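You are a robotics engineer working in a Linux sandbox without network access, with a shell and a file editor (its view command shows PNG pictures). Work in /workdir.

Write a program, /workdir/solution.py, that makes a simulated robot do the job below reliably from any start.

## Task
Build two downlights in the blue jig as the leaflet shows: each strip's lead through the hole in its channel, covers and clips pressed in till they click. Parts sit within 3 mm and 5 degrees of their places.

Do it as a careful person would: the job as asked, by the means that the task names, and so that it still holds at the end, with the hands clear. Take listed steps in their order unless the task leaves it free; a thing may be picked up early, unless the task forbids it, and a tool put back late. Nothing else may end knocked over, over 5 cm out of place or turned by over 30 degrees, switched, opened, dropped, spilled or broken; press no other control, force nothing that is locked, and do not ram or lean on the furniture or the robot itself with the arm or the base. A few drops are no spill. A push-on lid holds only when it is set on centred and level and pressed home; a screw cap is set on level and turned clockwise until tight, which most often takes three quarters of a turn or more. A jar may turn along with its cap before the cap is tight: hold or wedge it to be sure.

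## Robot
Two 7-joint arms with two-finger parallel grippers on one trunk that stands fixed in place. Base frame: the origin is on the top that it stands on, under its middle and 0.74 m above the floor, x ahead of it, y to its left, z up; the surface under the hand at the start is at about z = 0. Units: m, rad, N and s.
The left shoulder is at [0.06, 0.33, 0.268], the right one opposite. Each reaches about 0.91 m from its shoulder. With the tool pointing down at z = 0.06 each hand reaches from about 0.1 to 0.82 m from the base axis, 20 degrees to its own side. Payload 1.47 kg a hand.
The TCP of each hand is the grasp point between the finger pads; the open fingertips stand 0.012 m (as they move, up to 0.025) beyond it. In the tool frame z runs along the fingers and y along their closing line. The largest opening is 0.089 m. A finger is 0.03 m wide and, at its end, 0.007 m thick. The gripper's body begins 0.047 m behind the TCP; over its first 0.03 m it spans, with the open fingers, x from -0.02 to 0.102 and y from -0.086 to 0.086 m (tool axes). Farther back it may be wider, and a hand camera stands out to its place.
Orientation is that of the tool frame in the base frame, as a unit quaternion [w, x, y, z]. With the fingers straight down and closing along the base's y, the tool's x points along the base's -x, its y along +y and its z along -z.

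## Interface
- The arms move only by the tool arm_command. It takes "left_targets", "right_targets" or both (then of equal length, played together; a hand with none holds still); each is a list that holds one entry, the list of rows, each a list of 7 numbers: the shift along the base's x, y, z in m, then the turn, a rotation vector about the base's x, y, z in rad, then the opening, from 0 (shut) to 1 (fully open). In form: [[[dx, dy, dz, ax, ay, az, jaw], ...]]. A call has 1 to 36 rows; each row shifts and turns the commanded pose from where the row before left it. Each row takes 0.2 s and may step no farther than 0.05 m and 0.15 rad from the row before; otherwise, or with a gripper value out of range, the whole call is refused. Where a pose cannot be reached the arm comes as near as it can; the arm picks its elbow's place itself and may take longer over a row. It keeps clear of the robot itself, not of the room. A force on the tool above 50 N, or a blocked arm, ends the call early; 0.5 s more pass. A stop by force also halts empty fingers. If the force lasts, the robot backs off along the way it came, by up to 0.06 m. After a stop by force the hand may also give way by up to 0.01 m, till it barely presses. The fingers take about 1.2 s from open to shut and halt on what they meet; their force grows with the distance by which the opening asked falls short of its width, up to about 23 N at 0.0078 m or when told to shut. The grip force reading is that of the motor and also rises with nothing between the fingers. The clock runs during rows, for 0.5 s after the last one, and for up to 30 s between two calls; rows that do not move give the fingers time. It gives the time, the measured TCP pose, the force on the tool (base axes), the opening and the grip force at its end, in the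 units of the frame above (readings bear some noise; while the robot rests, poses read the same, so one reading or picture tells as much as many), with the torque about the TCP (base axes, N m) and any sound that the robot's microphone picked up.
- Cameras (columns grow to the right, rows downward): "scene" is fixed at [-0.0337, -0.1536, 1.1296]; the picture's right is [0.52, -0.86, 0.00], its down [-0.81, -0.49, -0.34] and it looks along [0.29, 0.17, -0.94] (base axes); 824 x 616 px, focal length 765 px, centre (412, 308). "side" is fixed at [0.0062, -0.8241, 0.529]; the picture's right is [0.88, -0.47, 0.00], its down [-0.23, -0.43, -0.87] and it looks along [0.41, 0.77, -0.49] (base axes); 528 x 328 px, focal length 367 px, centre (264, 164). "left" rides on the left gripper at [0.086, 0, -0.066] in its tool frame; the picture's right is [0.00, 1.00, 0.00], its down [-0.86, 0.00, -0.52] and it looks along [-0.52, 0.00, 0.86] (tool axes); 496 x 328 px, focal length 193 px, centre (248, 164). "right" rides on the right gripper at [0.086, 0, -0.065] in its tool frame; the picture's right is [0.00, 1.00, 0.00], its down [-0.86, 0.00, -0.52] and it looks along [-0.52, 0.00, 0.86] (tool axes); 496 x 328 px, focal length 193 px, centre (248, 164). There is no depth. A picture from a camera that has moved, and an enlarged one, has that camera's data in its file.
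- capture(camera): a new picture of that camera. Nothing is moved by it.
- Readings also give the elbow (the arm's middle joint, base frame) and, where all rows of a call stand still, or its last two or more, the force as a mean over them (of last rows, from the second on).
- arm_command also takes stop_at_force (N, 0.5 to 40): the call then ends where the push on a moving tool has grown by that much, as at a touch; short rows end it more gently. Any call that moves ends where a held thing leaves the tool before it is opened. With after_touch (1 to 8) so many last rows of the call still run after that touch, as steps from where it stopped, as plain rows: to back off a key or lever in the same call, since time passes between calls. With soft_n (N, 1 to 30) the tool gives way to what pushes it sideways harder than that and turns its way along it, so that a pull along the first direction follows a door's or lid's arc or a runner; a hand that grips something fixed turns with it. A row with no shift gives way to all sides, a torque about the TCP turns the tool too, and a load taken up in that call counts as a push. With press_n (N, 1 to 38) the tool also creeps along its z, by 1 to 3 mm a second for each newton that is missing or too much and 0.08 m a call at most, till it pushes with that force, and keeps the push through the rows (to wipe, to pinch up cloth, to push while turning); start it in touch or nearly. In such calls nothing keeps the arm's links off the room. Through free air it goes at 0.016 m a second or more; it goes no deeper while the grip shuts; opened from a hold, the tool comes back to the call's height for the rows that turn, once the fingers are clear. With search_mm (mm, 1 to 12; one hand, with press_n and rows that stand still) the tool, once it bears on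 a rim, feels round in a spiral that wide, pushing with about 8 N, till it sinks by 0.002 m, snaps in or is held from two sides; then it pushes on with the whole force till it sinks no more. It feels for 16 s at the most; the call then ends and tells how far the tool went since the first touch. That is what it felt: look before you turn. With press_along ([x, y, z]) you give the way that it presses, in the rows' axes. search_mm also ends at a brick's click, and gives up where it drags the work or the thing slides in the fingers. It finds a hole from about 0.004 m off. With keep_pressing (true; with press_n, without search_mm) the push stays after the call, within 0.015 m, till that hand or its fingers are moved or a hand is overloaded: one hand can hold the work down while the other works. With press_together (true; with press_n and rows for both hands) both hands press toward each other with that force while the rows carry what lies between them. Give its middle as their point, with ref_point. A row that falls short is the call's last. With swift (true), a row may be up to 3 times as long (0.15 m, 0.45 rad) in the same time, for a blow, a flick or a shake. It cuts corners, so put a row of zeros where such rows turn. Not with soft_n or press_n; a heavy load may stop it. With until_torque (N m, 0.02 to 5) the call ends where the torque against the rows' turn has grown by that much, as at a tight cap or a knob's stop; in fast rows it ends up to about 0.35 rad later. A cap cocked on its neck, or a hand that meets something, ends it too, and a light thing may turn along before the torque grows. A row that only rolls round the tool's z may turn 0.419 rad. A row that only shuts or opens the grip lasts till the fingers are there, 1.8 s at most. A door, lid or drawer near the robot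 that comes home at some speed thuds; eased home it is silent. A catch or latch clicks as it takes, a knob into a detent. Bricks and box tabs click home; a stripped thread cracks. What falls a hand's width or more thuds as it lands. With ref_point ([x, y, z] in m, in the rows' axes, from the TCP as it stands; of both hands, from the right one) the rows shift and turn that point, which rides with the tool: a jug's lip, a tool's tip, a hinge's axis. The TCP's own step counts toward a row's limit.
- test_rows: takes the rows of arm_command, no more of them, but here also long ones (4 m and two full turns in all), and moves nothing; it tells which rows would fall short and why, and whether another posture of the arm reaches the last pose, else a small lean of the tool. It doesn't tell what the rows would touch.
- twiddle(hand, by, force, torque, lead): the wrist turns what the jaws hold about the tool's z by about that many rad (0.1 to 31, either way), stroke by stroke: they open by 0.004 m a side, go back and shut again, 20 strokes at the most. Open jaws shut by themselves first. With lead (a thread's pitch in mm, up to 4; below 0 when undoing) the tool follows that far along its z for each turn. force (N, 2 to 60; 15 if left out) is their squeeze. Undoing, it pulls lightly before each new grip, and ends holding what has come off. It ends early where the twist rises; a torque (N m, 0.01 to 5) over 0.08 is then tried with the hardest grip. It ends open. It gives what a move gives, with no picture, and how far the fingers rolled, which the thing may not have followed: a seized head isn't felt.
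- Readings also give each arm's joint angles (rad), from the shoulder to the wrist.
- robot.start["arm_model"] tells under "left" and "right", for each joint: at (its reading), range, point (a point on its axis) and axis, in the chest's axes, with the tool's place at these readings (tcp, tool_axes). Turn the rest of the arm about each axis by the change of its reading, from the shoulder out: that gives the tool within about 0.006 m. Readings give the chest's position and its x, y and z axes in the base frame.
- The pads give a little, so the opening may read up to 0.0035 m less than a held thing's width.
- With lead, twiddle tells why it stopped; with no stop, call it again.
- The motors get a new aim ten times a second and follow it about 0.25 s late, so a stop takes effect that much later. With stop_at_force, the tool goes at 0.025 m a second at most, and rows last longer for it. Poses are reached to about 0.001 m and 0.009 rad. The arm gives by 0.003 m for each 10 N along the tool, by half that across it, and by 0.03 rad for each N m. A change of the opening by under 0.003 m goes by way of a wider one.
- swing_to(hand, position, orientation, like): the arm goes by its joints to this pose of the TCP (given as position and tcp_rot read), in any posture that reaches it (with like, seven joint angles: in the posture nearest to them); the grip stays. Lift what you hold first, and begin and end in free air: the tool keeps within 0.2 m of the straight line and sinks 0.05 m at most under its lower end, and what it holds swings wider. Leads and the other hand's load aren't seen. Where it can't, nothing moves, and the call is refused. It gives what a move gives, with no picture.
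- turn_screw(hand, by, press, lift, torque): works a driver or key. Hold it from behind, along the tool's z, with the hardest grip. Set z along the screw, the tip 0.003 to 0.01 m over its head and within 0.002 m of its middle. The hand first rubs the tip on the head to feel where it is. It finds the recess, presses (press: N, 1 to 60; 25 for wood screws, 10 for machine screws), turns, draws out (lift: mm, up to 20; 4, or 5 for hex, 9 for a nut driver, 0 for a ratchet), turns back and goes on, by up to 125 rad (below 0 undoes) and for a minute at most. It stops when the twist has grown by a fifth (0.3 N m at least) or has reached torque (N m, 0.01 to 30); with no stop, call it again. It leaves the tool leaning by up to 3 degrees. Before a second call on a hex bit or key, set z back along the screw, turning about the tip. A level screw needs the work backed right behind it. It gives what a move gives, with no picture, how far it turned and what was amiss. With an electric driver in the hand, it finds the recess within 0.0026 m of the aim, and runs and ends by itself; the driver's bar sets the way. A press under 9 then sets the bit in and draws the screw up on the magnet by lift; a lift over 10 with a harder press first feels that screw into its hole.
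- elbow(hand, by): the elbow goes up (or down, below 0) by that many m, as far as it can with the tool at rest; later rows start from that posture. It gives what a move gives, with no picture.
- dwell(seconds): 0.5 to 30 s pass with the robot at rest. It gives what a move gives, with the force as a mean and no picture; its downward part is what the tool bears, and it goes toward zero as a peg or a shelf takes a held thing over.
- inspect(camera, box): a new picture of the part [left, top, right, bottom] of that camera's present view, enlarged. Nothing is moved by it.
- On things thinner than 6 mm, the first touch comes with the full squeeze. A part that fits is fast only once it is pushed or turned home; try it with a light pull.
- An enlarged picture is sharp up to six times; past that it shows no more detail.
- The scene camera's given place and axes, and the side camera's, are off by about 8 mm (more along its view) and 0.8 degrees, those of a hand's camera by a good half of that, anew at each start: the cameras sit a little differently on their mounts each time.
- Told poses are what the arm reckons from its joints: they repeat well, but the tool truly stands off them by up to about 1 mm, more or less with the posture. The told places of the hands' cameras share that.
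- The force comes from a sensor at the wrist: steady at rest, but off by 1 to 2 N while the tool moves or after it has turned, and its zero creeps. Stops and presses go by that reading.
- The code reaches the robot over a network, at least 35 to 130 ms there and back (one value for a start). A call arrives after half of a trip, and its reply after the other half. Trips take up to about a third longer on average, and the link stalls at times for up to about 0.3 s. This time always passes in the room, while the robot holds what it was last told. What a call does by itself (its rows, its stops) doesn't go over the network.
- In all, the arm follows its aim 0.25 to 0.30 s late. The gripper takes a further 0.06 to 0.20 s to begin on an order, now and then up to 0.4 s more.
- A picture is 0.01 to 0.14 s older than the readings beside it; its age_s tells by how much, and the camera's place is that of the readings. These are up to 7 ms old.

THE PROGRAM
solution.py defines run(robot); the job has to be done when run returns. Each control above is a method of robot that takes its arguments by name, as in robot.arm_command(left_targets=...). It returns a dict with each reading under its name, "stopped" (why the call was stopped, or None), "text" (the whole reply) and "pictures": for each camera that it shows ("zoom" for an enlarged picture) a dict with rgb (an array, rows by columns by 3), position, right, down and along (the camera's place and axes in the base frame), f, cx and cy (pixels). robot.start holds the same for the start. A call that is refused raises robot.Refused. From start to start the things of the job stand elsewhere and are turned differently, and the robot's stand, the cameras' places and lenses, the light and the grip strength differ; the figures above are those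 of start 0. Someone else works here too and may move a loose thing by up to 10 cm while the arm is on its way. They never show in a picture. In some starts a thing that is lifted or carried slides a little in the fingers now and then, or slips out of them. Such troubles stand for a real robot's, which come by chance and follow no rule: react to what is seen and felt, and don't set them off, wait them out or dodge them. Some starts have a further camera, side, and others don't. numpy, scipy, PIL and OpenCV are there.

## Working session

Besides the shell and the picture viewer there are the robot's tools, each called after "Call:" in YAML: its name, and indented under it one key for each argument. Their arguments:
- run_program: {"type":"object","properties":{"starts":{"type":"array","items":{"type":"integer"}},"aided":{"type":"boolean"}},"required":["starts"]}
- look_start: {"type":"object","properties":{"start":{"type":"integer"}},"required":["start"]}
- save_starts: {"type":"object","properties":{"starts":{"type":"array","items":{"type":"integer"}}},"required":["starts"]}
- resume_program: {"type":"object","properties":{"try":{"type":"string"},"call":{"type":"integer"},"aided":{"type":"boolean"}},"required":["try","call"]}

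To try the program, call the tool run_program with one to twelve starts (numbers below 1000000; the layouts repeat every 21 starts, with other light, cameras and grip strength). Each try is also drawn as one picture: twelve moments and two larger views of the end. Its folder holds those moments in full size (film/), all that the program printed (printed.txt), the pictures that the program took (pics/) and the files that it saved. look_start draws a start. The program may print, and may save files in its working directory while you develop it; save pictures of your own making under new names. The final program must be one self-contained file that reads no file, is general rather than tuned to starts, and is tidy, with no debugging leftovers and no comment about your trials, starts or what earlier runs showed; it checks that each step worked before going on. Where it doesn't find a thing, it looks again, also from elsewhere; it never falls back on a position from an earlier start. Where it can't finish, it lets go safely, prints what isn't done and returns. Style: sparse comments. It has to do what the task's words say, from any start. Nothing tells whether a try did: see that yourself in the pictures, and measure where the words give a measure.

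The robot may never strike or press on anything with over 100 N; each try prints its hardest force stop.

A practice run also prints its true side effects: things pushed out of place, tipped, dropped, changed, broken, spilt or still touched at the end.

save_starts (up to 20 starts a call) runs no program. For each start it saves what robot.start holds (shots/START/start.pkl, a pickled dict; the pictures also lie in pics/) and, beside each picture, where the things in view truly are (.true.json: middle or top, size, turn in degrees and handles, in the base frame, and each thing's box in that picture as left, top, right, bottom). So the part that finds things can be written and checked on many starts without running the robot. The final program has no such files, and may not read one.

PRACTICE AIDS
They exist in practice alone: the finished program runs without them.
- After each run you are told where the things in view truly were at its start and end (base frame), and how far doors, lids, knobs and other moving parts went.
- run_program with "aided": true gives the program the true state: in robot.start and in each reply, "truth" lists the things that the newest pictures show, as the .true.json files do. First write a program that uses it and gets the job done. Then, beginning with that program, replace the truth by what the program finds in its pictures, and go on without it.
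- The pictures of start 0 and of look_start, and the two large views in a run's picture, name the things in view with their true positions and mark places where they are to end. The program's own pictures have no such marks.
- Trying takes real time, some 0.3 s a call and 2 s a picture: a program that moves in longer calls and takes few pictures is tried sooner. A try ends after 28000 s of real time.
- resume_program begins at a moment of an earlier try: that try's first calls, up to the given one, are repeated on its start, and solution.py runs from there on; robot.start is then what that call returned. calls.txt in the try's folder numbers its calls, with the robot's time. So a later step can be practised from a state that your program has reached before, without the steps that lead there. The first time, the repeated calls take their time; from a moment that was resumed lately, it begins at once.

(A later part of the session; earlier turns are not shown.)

View /workdir/v/s.png

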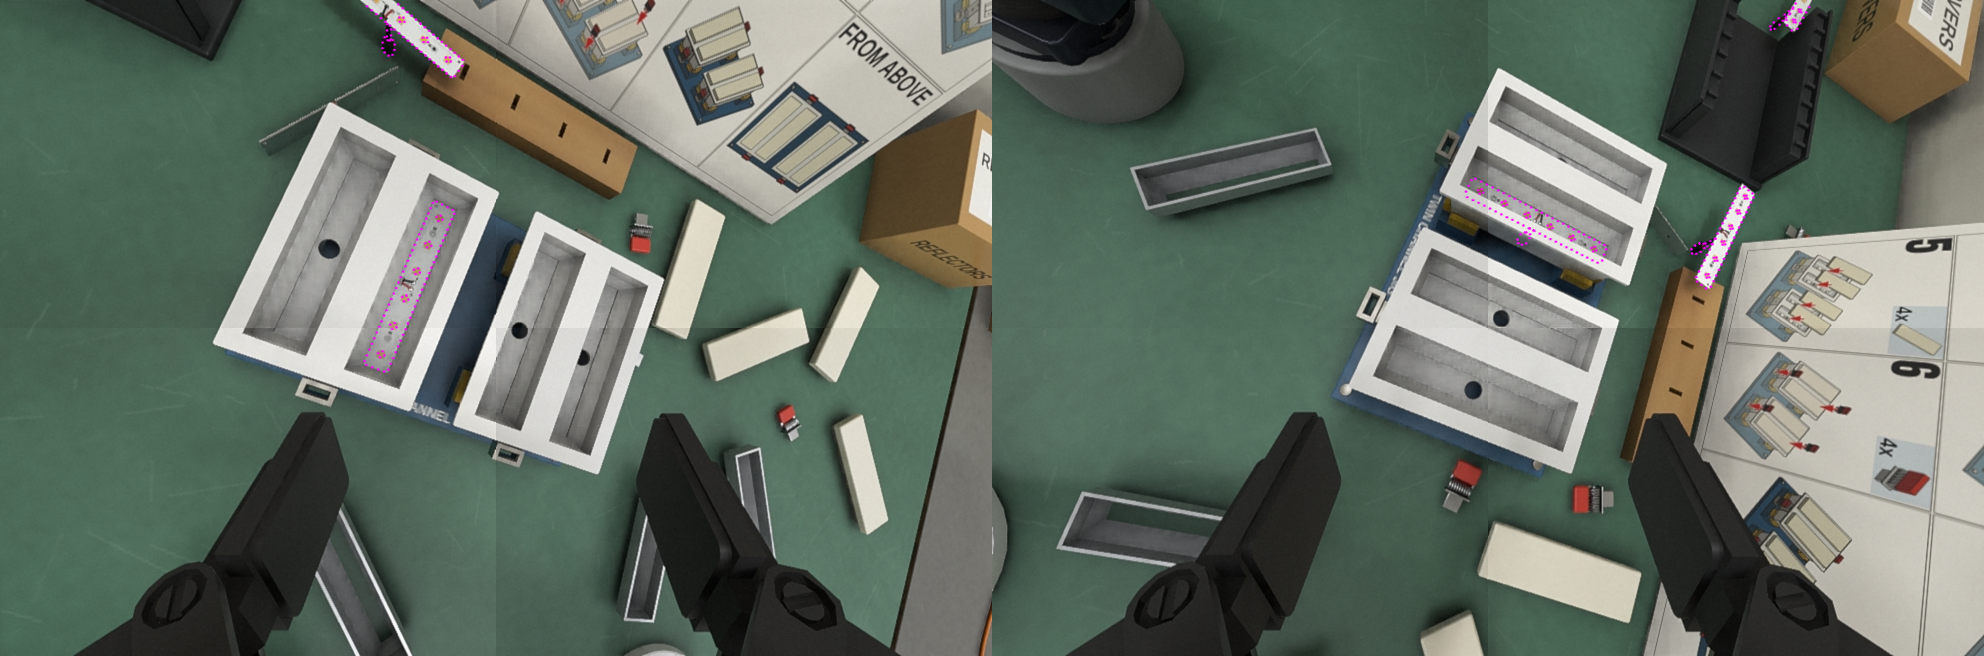

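```bash
cd /workdir && wc -l src/*.py && ls dev runs | head -120
```

```text
   108 src/a_math.py
   350 src/b_shapes.py
   256 src/c_vision.py
   399 src/d_find.py
   208 src/e_arm.py
   178 src/f_cell.py
   311 src/g_plan.py
   245 src/h_hands.py
   173 src/i_job.py
  2228 total
dev:
base0.py
cal5.pkl
collect1.py
ed.py
fake.py
g1.py
g2.py
g3.py
g4.py
g5.py
g6.py
g7.py
geo.py
jigT.pkl
kin0.py
lib.py
m1.pkl
prelude.py
stray.py
strays
t_find.py
t_furn.py
t_load.py
t_refused.py
t_route.py
t_sight.py
t_stray.py
t_upd.py
v_drop.py
v_miss.py
v_ph.py
v_stray.py
worlds.pkl
x_drop.py

runs:
002_start1
003_start1
003_start2
003_start3
003_start4
004_start1
005_start21
005_start23
005_start25
005_start26
005_start27
005_start28
005_start30
005_start32
005_start33
005_start36
005_start37
005_start38
006_start2
006_start37
006_start4
007_start4
008_start4
009_start4
010_start4
011_start4
012_start21
012_start23
012_start26
012_start28
012_start30
012_start33
013_start22
013_start24
013_start29
013_start31
013_start34
013_start35
013_start39
013_start40
013_start42
013_start51
014_start43
014_start46
014_start48
014_start55
014_start57
015_start43
015_start46
015_start48
015_start55
```

```bash
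cd /workdir && cat src/h_hands.py
```

```text
# ---------------------------------------------------------------- taking, passing, setting down and pressing

# In mm: a part's seat in what takes it; how far above it the part is still clear; how far short of it it may stop.
SEATS = {HOUSING: (0, 65, 30), STRIP: (0, 26, 25.6), REFLECTOR: (0, 26, 47.3), COVER: (0, 26, 56), CLIP: (82, 0, 26.4)}
CLEAR_ABOVE = {HOUSING: 18, STRIP: 46, REFLECTOR: 28, COVER: 12, CLIP: 16}
STOP_SHORT = {HOUSING: 6, STRIP: 3.5, REFLECTOR: 9, COVER: 3, CLIP: 4}
NUDGES = ((0, 0), (-1.5, 0), (1.5, 0), (0, 1.5), (0, -1.5), (-3, 0), (3, 0), (-4.5, 0), (4.5, 0))
SNAPPING = (COVER, CLIP)
UNMOVED = spread(0.1, 0.1)
SLID = spread((10, 0.1, 10), (0.1, 15, 0.1))
COCKED = spread((1, 0.5, 1), (10, 3, 10))
SLIDES = [pose(), pose(EZ * 0.004), *(pose(EX * s * 0.007) for s in SIDES),
          *(turn(EY, s * angle * DEG) for s in SIDES for angle in (12, 25))]
COCKINGS = [turn(EX, roll * DEG) @ turn(EZ, yaw * DEG) for roll in (0, 14, -14) for yaw in (0, 6, -6)]
LEVEL = spread((20, 20, 0.05), (0.05, 0.05, 20))
UPRIGHT = spread(20, (0.05, 0.05, 20))
TOUCH, BUMP = 3.5, 8


def locate_load(holder, picture, slack):
    """Fits a held part, which is taken to lie as it was gripped unless a slid or cocked pose fits clearly better."""
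    def fit(change, doubt, reach):
        pads = pose(EZ * (fingertip(holder.width) - 0.005))
        guess = holder.pose @ pads @ change @ inv(pads) @ holder.load.T
        return fit_pose(holder.load.shape, guess, [picture], doubt, reach, slack=slack, axes=holder.pose[:3, :3])

    best = fit(pose(), UNMOVED, 0.001)
    for changes, doubt, enough in ((SLIDES, SLID, 0.9), (COCKINGS, COCKED, 0.6)):
        if best.belief < enough:
            moved = max((fit(change, doubt, 0.006) for change in changes), key=lambda fit: fit.belief)
            if moved.belief > max(best.belief + 0.12, min(best.belief + 0.35, 0.75)):
                best = moved
    return best


def check_load(arm):
    load = arm.load
    picture = arm.close_up(load.boxes.at(arm.pose).corners())
    fit = locate_load(arm, picture, 0.3 * MM)
    DEBUG("load", Thing(load.shape, arm.pose @ load.T), fit, picture, arm.pose)
    load.T = inv(arm.pose) @ fit.T


def sight(thing, arm, pictures):
    """Measures a thing that an arm is about to grip."""
    if arm.other.load:
        fit = locate_load(arm.other, pictures[-1], 0.7 * MM)
    else:
        others = arm.cell.others(thing).grown(-MM)
        fit = max((fit_pose(thing.shape, thing.T, pictures, STANDING, reach / len(pictures), others, 0.25 * MM)
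                   for reach in (0.003, 0.007)), key=lambda fit: fit.belief)
    DEBUG("take", thing, fit, pictures[-1])
    plain = thing.shape is not CLIP and tilt_of(thing.T) < 10 * DEG
    if fit.belief > (0.72 if plain else 0.52) * thing.belief:
        thing.T = fit.T
    elif len(pictures) == 1 and not arm.other.load:
        raise Setback(f"the {thing.shape.name} is not where it was seen")


def take(thing, visit):
    """Grips a thing, after looking at it from the hover and again from close above."""
    arm, grasp, cell = visit.arm, visit.grasp, visit.arm.cell
    tool = inv(thing.T) @ visit.goal
    tips = finger_boxes(grasp.width).at(visit.goal).corners()
    depth = (thing.boxes.corners() @ visit.back).max() - (tips @ visit.back).min()

    def fail(why):
        arm.grip(visit.opening)
        raise Setback(f"the fingers {why} the {thing.shape.name}")

    cell.tried.append((arm, thing.T @ grasp.tool))
    arm.swing(visit.q, visit.hover)
    arm.grip(visit.opening)
    pictures = []
    for distance, step, still, force in ((min(depth + 0.012, 0.04), 0.005, 2, BUMP), (0, 0.003, 0, TOUCH)):
        pictures.append(arm.close_up(thing.boxes.corners()))
        sight(thing, arm, pictures)
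        visit.goal = thing.T @ tool
        visit.goal = raised(visit.goal, max(MM - finger_boxes(grasp.width).at(visit.goal).lowest(), 0))
        if (hand_boxes(visit.opening, grasp.width).at(visit.goal).gap(cell.solid(thing)) < -MM
                or apart(visit.goal, visit.hover)[1] > 15 * DEG):
            cell.to_check = []
            fail("have no room at")
        arm.glide(visit.before(distance), step, still, stop_at_force=force)
        if apart(arm.pose, visit.before(distance))[0] > 0.003:
            fail("did not get to")
    arm.grip(0)
    askew = abs(arm.opening - grasp.width) > 0.0035
    if arm.opening < 0.0007 or (askew and (grasp.firm or arm.opening > visit.opening - 0.002)):
        fail("did not shut on")
    arm.load, arm.width = Thing(thing.shape, inv(grasp.tool)), round(arm.opening, 3) if askew else grasp.width
    arm.load.T[[0, 2], 3] += (inv(arm.pose) @ thing.T - inv(tool))[[0, 2], 3]


def let_go(arm, opening):
    arm.load = None
    arm.grip(opening)


def pick_up(thing, visit):
    arm, cell = visit.arm, visit.arm.cell
    DEBUG("plan", thing, visit)
    cell.to_check, cell.clicked = [thing.position], False
    arm.other.park()
    take(thing, visit)
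    if arm.glide(visit.before(0.02), 0.005, 0, stop_at_force=BUMP + 2):
        arm.glide(visit.goal, 0.003, 0, stop_at_force=TOUCH)
        let_go(arm, visit.opening)
        raise Setback(f"the {thing.shape.name} is caught")
    cell.things.remove(thing)
    cell.to_check = []
    arm.glide(visit.hover)
    check_load(arm)


def hand_over(giver, thing, targets):
    """Passes the held thing to the other arm, for setting it on one of the targets."""
    visits = Planner(giver.cell, thing).meeting(giver, giver.load.T, giver.width, targets, 0.002)
    if not visits:
        raise Setback(f"no way to pass the {thing.shape.name} to the other hand")
    give, receive = visits
    giver.swing(give.q, give.hover)
    giver.glide(give.goal)
    thing.T = giver.pose @ giver.load.T
    receive.goal = thing.T @ receive.grasp.tool
    take(thing, receive)
    let_go(giver, give.opening)
    giver.glide(give.hover, 0.01, 0)
    giver.park()
    check_load(receive.arm)


def aim_at(visit, shape):
    """Measures the load and what is to take it, and returns how far above the goal the load is still clear."""
    arm, target, base = visit.arm, visit.target, visit.target.base
    check_load(arm)
    if base:
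        picture = arm.close_up(base.boxes.corners())
        others = Boxes.join([arm.cell.others(base), arm.load.boxes.at(arm.pose)]).grown(1.5 * MM)
        fit = fit_pose(base.shape, base.T, [picture], UPRIGHT if shape is CLIP else LEVEL, 0.004, others, 0.15 * MM)
        DEBUG("base", base, fit, picture)
        if fit.support > 0.6:
            base.T = fit.T
    visit.goal = target.release(arm.load, arm.width)
    if apart(visit.goal, visit.hover)[1] > 20 * DEG:
        raise Setback(f"the {shape.name} has turned in the fingers")
    return max(CLEAR_ABOVE[shape] * MM - (visit.goal @ arm.load.T - target.T)[2, 3], 0.005)


def lower(visit, shape):
    """Lowers the load till it is home, and tells whether it is. A clip is home only once it has clicked."""
    arm, cell = visit.arm, visit.arm.cell
    snaps = visit.target.base and shape in SNAPPING
    dropping = (visit.goal @ arm.load.T - visit.target.T)[2, 3] > 0.004
    beyond = 0.005 if snaps else 0 if dropping else 0.001
    arm.glide(visit.before(-beyond), 0.001 if snaps else 0.002, 0, stop_at_force=TOUCH)
    short = (arm.pose - visit.goal)[2, 3] / MM
    DEBUG("touch", (arm.pose - visit.goal)[:3, 3] / MM, cell.clicked)
    if snaps and not cell.clicked and abs(short) < STOP_SHORT[shape]:
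        arm.glide(raised(arm.pose, -0.008), 0.001, 0, stop_at_force=BUMP)
    return cell.clicked or not visit.target.base or (short < STOP_SHORT[shape] and not (snaps and shape is CLIP))


def set_down(arm, thing, targets):
    """Sets the held thing on one of the targets, feeling round for it if need be, and sees where it has come."""
    cell, shape = arm.cell, thing.shape
    visit = Planner(cell, thing).put(arm, arm.load.T, arm.width, targets)
    if not visit:
        raise Setback(f"no way to set the {shape.name} down")
    target = visit.target
    cell.tried.append((None, target.T))
    arm.swing(visit.q, visit.hover)
    cell.to_check.append(target.T[:3, 3])
    clear = aim_at(visit, shape)
    for x, y in NUDGES:
        if arm.glide(visit.before(clear), 0.005, stop_at_force=BUMP):
            break
        clear = aim_at(visit, shape)
        visit.goal = pose(cell.jig.T[:3, :3] @ [x, y, 0] * MM) @ visit.goal
        arm.glide(visit.before(clear), 0.005, 0, stop_at_force=BUMP)
        if lower(visit, shape):
            let_go(arm, visit.opening)
            break
    if arm.load:
        raise Setback(f"the {shape.name} did not go home")
    thing.T = target.T
    cell.things.append(thing)
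    arm.glide(visit.before(0.02), 0.005, 0, stop_at_force=BUMP)
    arm.glide(visit.hover)
    picture, others = arm.close_up(thing.boxes.corners()), cell.others(thing).grown(-0.5 * MM)
    if target.base:
        fit = fit_pose(shape, thing.T, [picture], LEVEL, 0.003, others, 0.4 * MM)
    else:
        fit = settle(shape, thing.T, [picture], others, 0.006, 0.3 * MM)
    DEBUG("placed", thing, fit, picture, target.T)
    if not cell.clicked:
        if fit.belief < (0.55 if target.base else 0.72):
            raise Setback(f"the {shape.name} is not seen where it was set down")
        thing.T, thing.belief = fit.T, fit.belief
    cell.to_check.pop()


def lay_down(arm):
    """Empties a hand over the clear bench; it may have caught its load again in an unknown way."""
    known = arm.load is not None
    if not known:
        arm.load, arm.width = Thing(Shape("part", Boxes.of((-60, 60, -25, 25, 10, 65))), pose()), arm.opening
    thing = Thing(arm.load.shape, arm.pose @ arm.load.T)
    planner = Planner(arm.cell, thing)
    visit = ((known and planner.put(arm, arm.load.T, arm.width, planner.parking(rack=False)))
             or planner.put(arm, arm.load.T, arm.width, planner.anywhere(arm.load.T, arm.width)))
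    try:
        if visit:
            arm.other.park()
            arm.swing(visit.q, visit.hover)
    finally:
        above = arm.pose
        arm.load = None
        fall = hand_boxes(arm.opening).at(above).lowest() - 0.003
        arm.glide(visit.goal if visit and known and arm.hover is not None else raised(above, -fall), 0.004, 0,
                  stop_at_force=TOUCH)
        arm.cell.to_check.append(arm.pose[:3, 3])
        arm.grip(arm.opening + 0.014)
        arm.glide(above)


def press(cell, thing):
    """Presses a seated cover or clip with the shut fingertips till it clicks."""
    visit = Planner(cell, thing).press()
    if not visit:
        raise Setback(f"no way to press the {thing.shape.name}")
    arm = visit.arm
    arm.other.park()
    arm.swing(visit.q, visit.hover)
    arm.grip(0)
    for along, force in ((0, 8), (30, 12), (-30, 12), (0, 25)) if thing.shape is COVER else ((0, 6), (0, 12)):
        goal = pose(thing.T[:3, 0] * along * MM) @ visit.goal
        if cell.clicked or arm.glide(raised(goal, 0.008), 0.005, 0, stop_at_force=BUMP):
            break
        arm.glide(raised(goal, -0.025), 0.001, 0, stop_at_force=force)
        DEBUG("pressed", (arm.pose - goal)[:3, 3] / MM, cell.clicked)
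        arm.glide(raised(goal, 0.008), still=0)
    arm.glide(visit.hover)
```

```bash
cd /workdir && cat src/f_cell.py src/i_job.py
```

```text
# ---------------------------------------------------------------- the work cell and what is known of it

# Where a part that falls into a channel comes to lie.
IN_CHANNEL = ((STRIP, pose((0, 0.026, 0.0256))), (STRIP, pose((0, 0.026, 0.0255), rot(EX * math.pi))),
              (REFLECTOR, pose((0, 0.026, 0.0473))))


def aimed(eye, target, heading):
    """A camera at eye that looks at target, with the top of its picture toward heading."""
    level = rot(EZ * heading) @ np.array([-EY, -EX, -EZ]).T
    return pose(eye, aligning(-EZ, unit(target - eye)) @ level)


class Cell:
    """The robot, the bench and the things on it. Walls stand at the bench's left and far edges."""

    def __init__(self, robot):
        self.robot, self.state = robot, robot.start
        self.random = np.random.default_rng(0)
        self.arms = [Arm(self, name) for name in HANDS]
        feet = [ARM_FOOT.at(pose(arm.chain.shoulder * [1, 1, 0])) for arm in self.arms]
        self.stand = Thing(Shape("stand", Boxes.join([STAND, *feet])), pose())
        links = np.vstack([arm.chain.body(arm.q)[1][:, :2] for arm in self.arms])
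        self.low, self.high = links.min(0) - 0.06, links.max(0) + 0.06
        self.things, self.fitted, self.unseen, self.jig = [self.stand], [], [], None
        self.tried, self.to_check, self.clicked = [], [], False

    def solid(self, *without):
        x, y = self.high / MM + 10
        room = Boxes.of((-2000, 2000, -2000, 2000, -500, 0), (x, x + 500, -2000, 2000, 0, 2000),
                        (-2000, 2000, y, y + 500, 0, 2000), *self.unseen)
        return Boxes.join([room.at(pose(EZ * -1e-4)), self.others(*without)])

    def others(self, *without):
        return solids(thing for thing in self.things if thing not in without)

    def loose(self, shape=None):
        return [t for t in self.things if t.shape in PARTS and t not in self.fitted and shape in (None, t.shape)]

    def missing(self):
        return [shape for shape in PARTS if lacks(self.things, shape)]

    def shunned(self, arm, T):
        """An added cost for a grasp or a target like one that has been tried before."""
        return sum(1.5 + (arm is by) for by, before in self.tried
                   if norm((T - before)[:3, 3]) < 0.012 and apart(T, before)[1] < 10 * DEG)

    def inside(self, point):
        return (point[:2] > self.low).all() and (point[:2] < self.high).all()

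    def widen(self, picture, doubt):
        for corner in mat_corners(picture):
            self.low, self.high = np.minimum(self.low, corner + doubt), np.maximum(self.high, corner - doubt)

    def choose_rests(self):
        for arm in self.arms:
            space = arm.space(hand_boxes(FULL_OPENING))
            postures = [np.array([arm.side * bearing * DEG * arm.chain.axes[0, 2], -0.6, 0, 2.2, 0, 1.54, 0])
                        for bearing in (45, 35, 25, 15, 5)]
            arm.rest = max(postures, key=lambda q: min(*space.slack(q), 0.004))

    def go_to_view(self, arms, cameras):
        """Brings one of the arms' cameras to the first of some poses that it can take, and returns that arm."""
        hand = hand_boxes(FULL_OPENING)
        spaces = {arm: arm.space(hand) for arm in arms}
        failures = 0
        for camera, arm in itertools.product(cameras, arms):
            T = camera @ inv(arm.mount)
            q = spaces[arm].posture(T) if hand.at(T).gap(spaces[arm].solid, 0.03) > 0.025 else None
            if q is None or q[3] > 2.85:
                continue
            try:
                arm.other.park()
                arm.swing(q, T)
                arm.grip(FULL_OPENING)
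                return arm
            except Setback:
                failures += 1
                if failures == 2:
                    break
        return None

    def overview(self, x, y, height=0.38, aside=(0, 0)):
        """A wide picture of a place from above, or from as near to that as an arm can come; in a list."""
        target = np.array([x, y, 0])
        arms = sorted(self.arms, key=lambda arm: abs(norm(target - arm.chain.shoulder * [1, 1, 0]) - 0.3))
        bearing = math.atan2(y - arms[0].chain.shoulder[1], x - arms[0].chain.shoulder[0])
        shifts = [np.zeros(3)] + [rot(EZ * (bearing + a * DEG)) @ EX * far
                                  for far in (0.06, 0.12, 0.2) for a in (0, 50, -50, 100, -100, 180)]
        cameras = [aimed(target + [*aside, height] + shift, target, heading)
                   for shift in shifts for heading in (bearing / 2, bearing + 1.2, bearing - 1.2)]
        arm = self.go_to_view(arms, cameras)
        return [arm.panorama()] if arm else []

    def tour(self, aside=(0, 0)):
        """Pictures of the whole bench."""
        pictures = []
        for far, left in ((0, 2), (0, 3), (0, 4), (1, 4), (1, 3), (1, 2), (1, 1), (1, 0), (0, 0), (0, 1)):
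            y = np.linspace(self.low[1] + 0.17, self.high[1] - 0.17, 5)[left]
            for picture in self.overview(self.high[0] - 0.26 if far else 0.2, y, aside=aside):
                self.widen(picture, 0.012)
                self.choose_rests()
                pictures.append(picture)
        return pictures

    def calibrate(self, arm):
        """Finds how a hand's camera sits on its mount, by looking at the jig from several sides."""
        pictures, fits = [], []
        for bearing, lean, distance, aside, ahead in (
                (60, 31, 0.24, 0, 0), (0, 10, 0.26, 0.13, 0), (0, 10, 0.26, -0.13, 0), (-60, 31, 0.36, 0, 0.08),
                (-125, 31, 0.22, 0, 0.03), (-150, 20, 0.33, 0, 0.04), (-90, 25, 0.27, 0, 0.03), (25, 25, 0.3, 0, 0.03),
                (-40, 20, 0.25, 0, 0.02)):
            frame = flat(*self.jig.position, bearing * DEG * arm.side)
            target = apply(frame, [ahead, aside * arm.side, 0.03])
            away = frame[:3, :3] @ rot(EY * lean * DEG) @ EZ
            cameras = [aimed(target + away * (distance + more), target, yaw_of(frame)) for more in (0, 0.04)]
            if len(pictures) < 6 and self.go_to_view([arm], cameras):
                pictures.append(arm.close_up(apply(self.jig.T, ring(-70, 70, -115, 115, 36) * MM)))
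        for reach, least in ((0.014, 0.5), (0.006, 0.6), (0.002, 0.7)):
            fits = [(picture, fit_pose(JIG, self.jig.T, [picture], reach=reach)) for picture in pictures]
            fits = [(picture, fit) for picture, fit in fits if fit.support > least]
            if fits:
                arm.correction[:], self.jig.T = solve_mount(*zip(*fits))
        if len(fits) < 3:
            raise Setback(f"the {arm.name} camera could not be calibrated on the jig")

    def explore(self):
        """Learns the bench, the jig, the cameras' mounts and all things. Till then the hands keep high."""
        for shot in self.robot.start["pictures"].values():
            if shot["along"][2] < -0.7:
                self.widen(Picture(shot, pose(), Boxes.of()), 0.03)
        far, low_things = self.high[0] / MM, (-200, 2000, -2000, 2000, 0, 80)
        self.unseen = [low_things, (far - 130, 2000, -2000, 2000, 0, 260), (far - 200, 2000, -2000, 2000, 0, 170)]
        self.choose_rests()
        pictures = self.tour()
        jig, match = max((spot_jig(picture) for picture in pictures), key=lambda spot: spot[1], default=(None, 0))
        if match < 0.4:
            raise Setback("the jig was not found")
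        self.jig = Thing(JIG, jig)
        self.things = [self.stand, self.jig] + find_furniture(pictures, self.low, self.high)
        if any(thing.shape is LEAFLET for thing in self.things):
            self.unseen = [low_things]
        for arm in self.arms[::-1]:
            self.calibrate(arm)
        self.low = self.high = self.jig.position[:2]
        for picture in pictures:
            self.widen(picture, 0.012)
        self.things = [self.stand, self.jig] + find_furniture(pictures, self.low, self.high)
        self.unseen.remove(low_things)
        self.update(pictures, [])

    def update(self, pictures, stale):
        """Forgets the stale things and finds in the pictures whatever is then lacking."""
        racks = {thing.shape: thing for thing in find_furniture(pictures, self.low, self.high, self.things)
                 if thing.shape in (RACK, HOLDER) and thing.belief > 0.5}
        self.things = [t for t in self.things if t not in stale and t.shape not in racks] + list(racks.values())
        DEBUG("update", self, pictures, stale)
        plain, doubtful = find_parts(pictures, self.things, self.inside, stale)
        self.things += plain
        hints = stale + doubtful + [Thing(shape, housing.T @ twin @ T) for housing in self.fitted
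                                    if housing.shape is HOUSING for twin in TWINS for shape, T in IN_CHANNEL]
        while strays := find_strays(pictures, self.things, self.inside, hints):
            self.things += strays
        self.things += find_clips(pictures, self.things, self.inside)

    def look_round(self, point, radius=0.16):
        """Finds the loose parts near a point anew."""
        start = self.random.random() * math.pi
        pictures = [picture for a in start + np.arange(3) * 120 * DEG
                    for picture in self.overview(*point[:2], 0.3, (0.09 * math.cos(a), 0.09 * math.sin(a)))]
        self.update(pictures, [
            thing for thing in self.loose() if norm((thing.position - point)[:2]) < radius
            and sum(p.shows(thing.boxes.corners(), self.others(thing).grown(-0.003)).mean() for p in pictures) > 1.2])

    def look_everywhere(self):
        self.update(self.tour(self.random.uniform(-0.06, 0.06, 2)), self.loose())


# ---------------------------------------------------------------- the job

DETOUR = 2.5


def sits_on(thing, seat):
    offset = (inv(seat.T) @ thing.T)[:3, 3]
    angle = min(apart(thing.T @ twin, seat.T)[1] for twin in TWINS)
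    return norm(offset[:2]) < 0.0032 and -0.005 < offset[2] < 0.003 and angle < (15 if thing.shape is CLIP else 6) * DEG


class Fitter:
    """Does the steps of the leaflet in their order."""

    def __init__(self, cell):
        self.cell = cell
        self.open_seats, self.pressed = {}, []

    def carry(self, thing, targets, firm=False, limit=math.inf):
        """Brings a thing to one of the targets with one hand; tells whether there was a way."""
        visit = Planner(self.cell, thing).move(targets, firm, limit)
        if visit:
            pick_up(thing, visit)
            set_down(visit.arm, thing, targets)
        return bool(visit)

    def pass_on(self, thing, targets):
        """Brings a thing to one of the targets from hand to hand; tells whether there was a way."""
        planner = Planner(self.cell, thing)
        visit = planner.pick(lambda arm, grasp: planner.meeting(arm, inv(grasp.tool), grasp.width, targets),
                             limit=3 if thing.shape is CLIP else 9)
        if visit:
            pick_up(thing, visit)
            hand_over(visit.arm, thing, targets)
            set_down(visit.arm.other, thing, targets)
        return bool(visit)

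    def set_aside(self, thing, spots=()):
        """Moves a thing to where it rests the right way up with room round it, or else just into the clear."""
        planner = Planner(self.cell, thing)
        visit = planner.pick()
        if visit:
            spots = spots or planner.parking()
            if not (self.carry(thing, spots, limit=visit.cost + DETOUR) or self.pass_on(thing, spots)):
                pick_up(thing, visit)
                lay_down(visit.arm)
        return bool(visit)

    def forward(self, thing, ease):
        """Brings a thing to an open seat, or to where it can be gripped for that; ease is its cheapest pick's cost."""
        seats = self.open_seats[thing.shape]
        if self.carry(thing, seats, True, ease + DETOUR):
            return True
        on_its_side = thing.shape is STRIP and tilt_of(thing.T) > 40 * DEG
        spots = [] if on_its_side else Planner(self.cell, thing).parking(seats)
        return (not spots and self.pass_on(thing, seats)) or self.set_aside(thing, spots)

    def in_the_way(self, shape):
        """Loose things that lie over the open seats, or that the housings would shut in; the highest first."""
        room = Boxes.join(shape.boxes.at(seat.T) for seat in self.open_seats[shape])
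        for thing in sorted(self.cell.loose(), key=lambda thing: -thing.position[2]):
            gap = thing.boxes.gap(room.swept(EZ * 0.05), 0.07)
            if gap < 0.006 or (shape is HOUSING and thing.shape is not HOUSING and gap < 0.06
                               and not Planner(self.cell, thing, room.swept(EZ * 0.02)).pick(limit=3)):
                yield thing

    def secure(self, thing, seat):
        """Counts a thing on its seat as fitted, after pressing it if it has yet to click."""
        cell = self.cell
        if thing.shape in SNAPPING and not cell.clicked:
            cell.to_check = [thing.position]
            self.pressed.append(seat)
            press(cell, thing)
            if not cell.clicked:
                raise Setback(f"the {thing.shape.name} did not click")
            cell.to_check = []
        cell.clicked = False
        cell.fitted.append(thing)
        self.open_seats[thing.shape].remove(seat)

    def advance(self, shape):
        """Does the next thing toward fitting a part of that shape."""
        cell, seats = self.cell, self.open_seats[shape]
        for thing, seat in itertools.product(cell.loose(shape), seats):
            if sits_on(thing, seat) and (cell.clicked or self.pressed.count(seat) < 2):
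                return self.secure(thing, seat)
        candidates = cell.loose(shape)
        for thing in self.in_the_way(shape):
            if thing.shape is shape and Planner(cell, thing).pick():
                candidates = [thing]
                break
            if self.set_aside(thing):
                return None
        ease = {thing: visit.cost for thing in candidates for visit in [Planner(cell, thing).pick()] if visit}
        if any(self.forward(thing, ease[thing]) for thing in sorted(ease, key=ease.get)):
            return None
        near = solids(candidates)
        for thing in sorted(cell.loose(), key=lambda thing: thing.boxes.gap(near, 0.04)):
            if thing not in candidates and thing.boxes.gap(near, 0.04) < 0.03 and self.set_aside(thing):
                return None
        cell.to_check = [thing.position for thing in candidates]
        raise Setback(f"no {shape.name} can be taken")

    def free_hands(self):
        """Draws both hands back and lays down what they hold."""
        arms = sorted(self.cell.arms, key=lambda arm: arm.load is not None)
        for arm in arms:
            if arm.hover is not None and apart(arm.pose, arm.hover)[0] > 0.005:
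                arm.glide(arm.hover, 0.005, stop_at_force=2 * BUMP)
        for arm in arms:
            if arm.jaw == 0:
                arm.call(self.cell.robot.dwell, seconds=1)
                if arm.opening > 0.0007:
                    lay_down(arm)

    def take_stock(self, shape):
        """Looks at the places where something may have changed, and everywhere if a part is missing then."""
        cell, seen = self.cell, []
        while cell.to_check:
            point = cell.to_check.pop()
            if all(norm((point - other)[:2]) > 0.08 for other in seen):
                seen.append(point)
                cell.look_round(point)
        if cell.missing() and (seen or not cell.loose(shape)):
            cell.look_everywhere()

    def fit_all(self, shape):
        cell = self.cell
        bases = [cell.jig] if shape is HOUSING else [thing for thing in cell.fitted if thing.shape is HOUSING]
        seats = self.open_seats.setdefault(
            shape, [Target(base, pose(np.array(SEATS[shape]) * [s, s, 1] * MM)) for base in bases for s in SIDES])
        for _ in range(30):
            if not seats:
                break
            DEBUG("checkpoint", self)
            try:
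                self.free_hands()
                self.take_stock(shape)
                self.advance(shape)
            except (Setback, cell.robot.Refused) as setback:
                print(f"Trying again: {setback}.")
                DEBUG("SETBACK", setback)
        return not seats

    def build(self):
        self.cell.explore()
        DEBUG("explored", self.cell)
        for shape in PARTS:
            if not self.fit_all(shape):
                raise Setback(f"a {shape.name} could not be fitted")

    def leave(self):
        """Lets go of everything and takes the hands clear."""
        for step in 2 * [self.free_hands, *(arm.park for arm in self.cell.arms)]:
            with contextlib.suppress(Setback, self.cell.robot.Refused):
                step()

    def undone(self):
        counts = {shape: count - sum(t.shape is shape for t in self.cell.fitted) for shape, count in PARTS.items()}
        return [f"{count} x {shape.name}" for shape, count in counts.items() if count]


def run(robot):
    fitter = Fitter(Cell(robot))
    try:
        fitter.build()
    except (Setback, robot.Refused) as trouble:
        print(f"Stopped: {trouble}.")
    finally:
        fitter.leave()
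        print(f"Not fitted: {', '.join(fitter.undone())}." if fitter.undone() else "Both downlights are built.")
```

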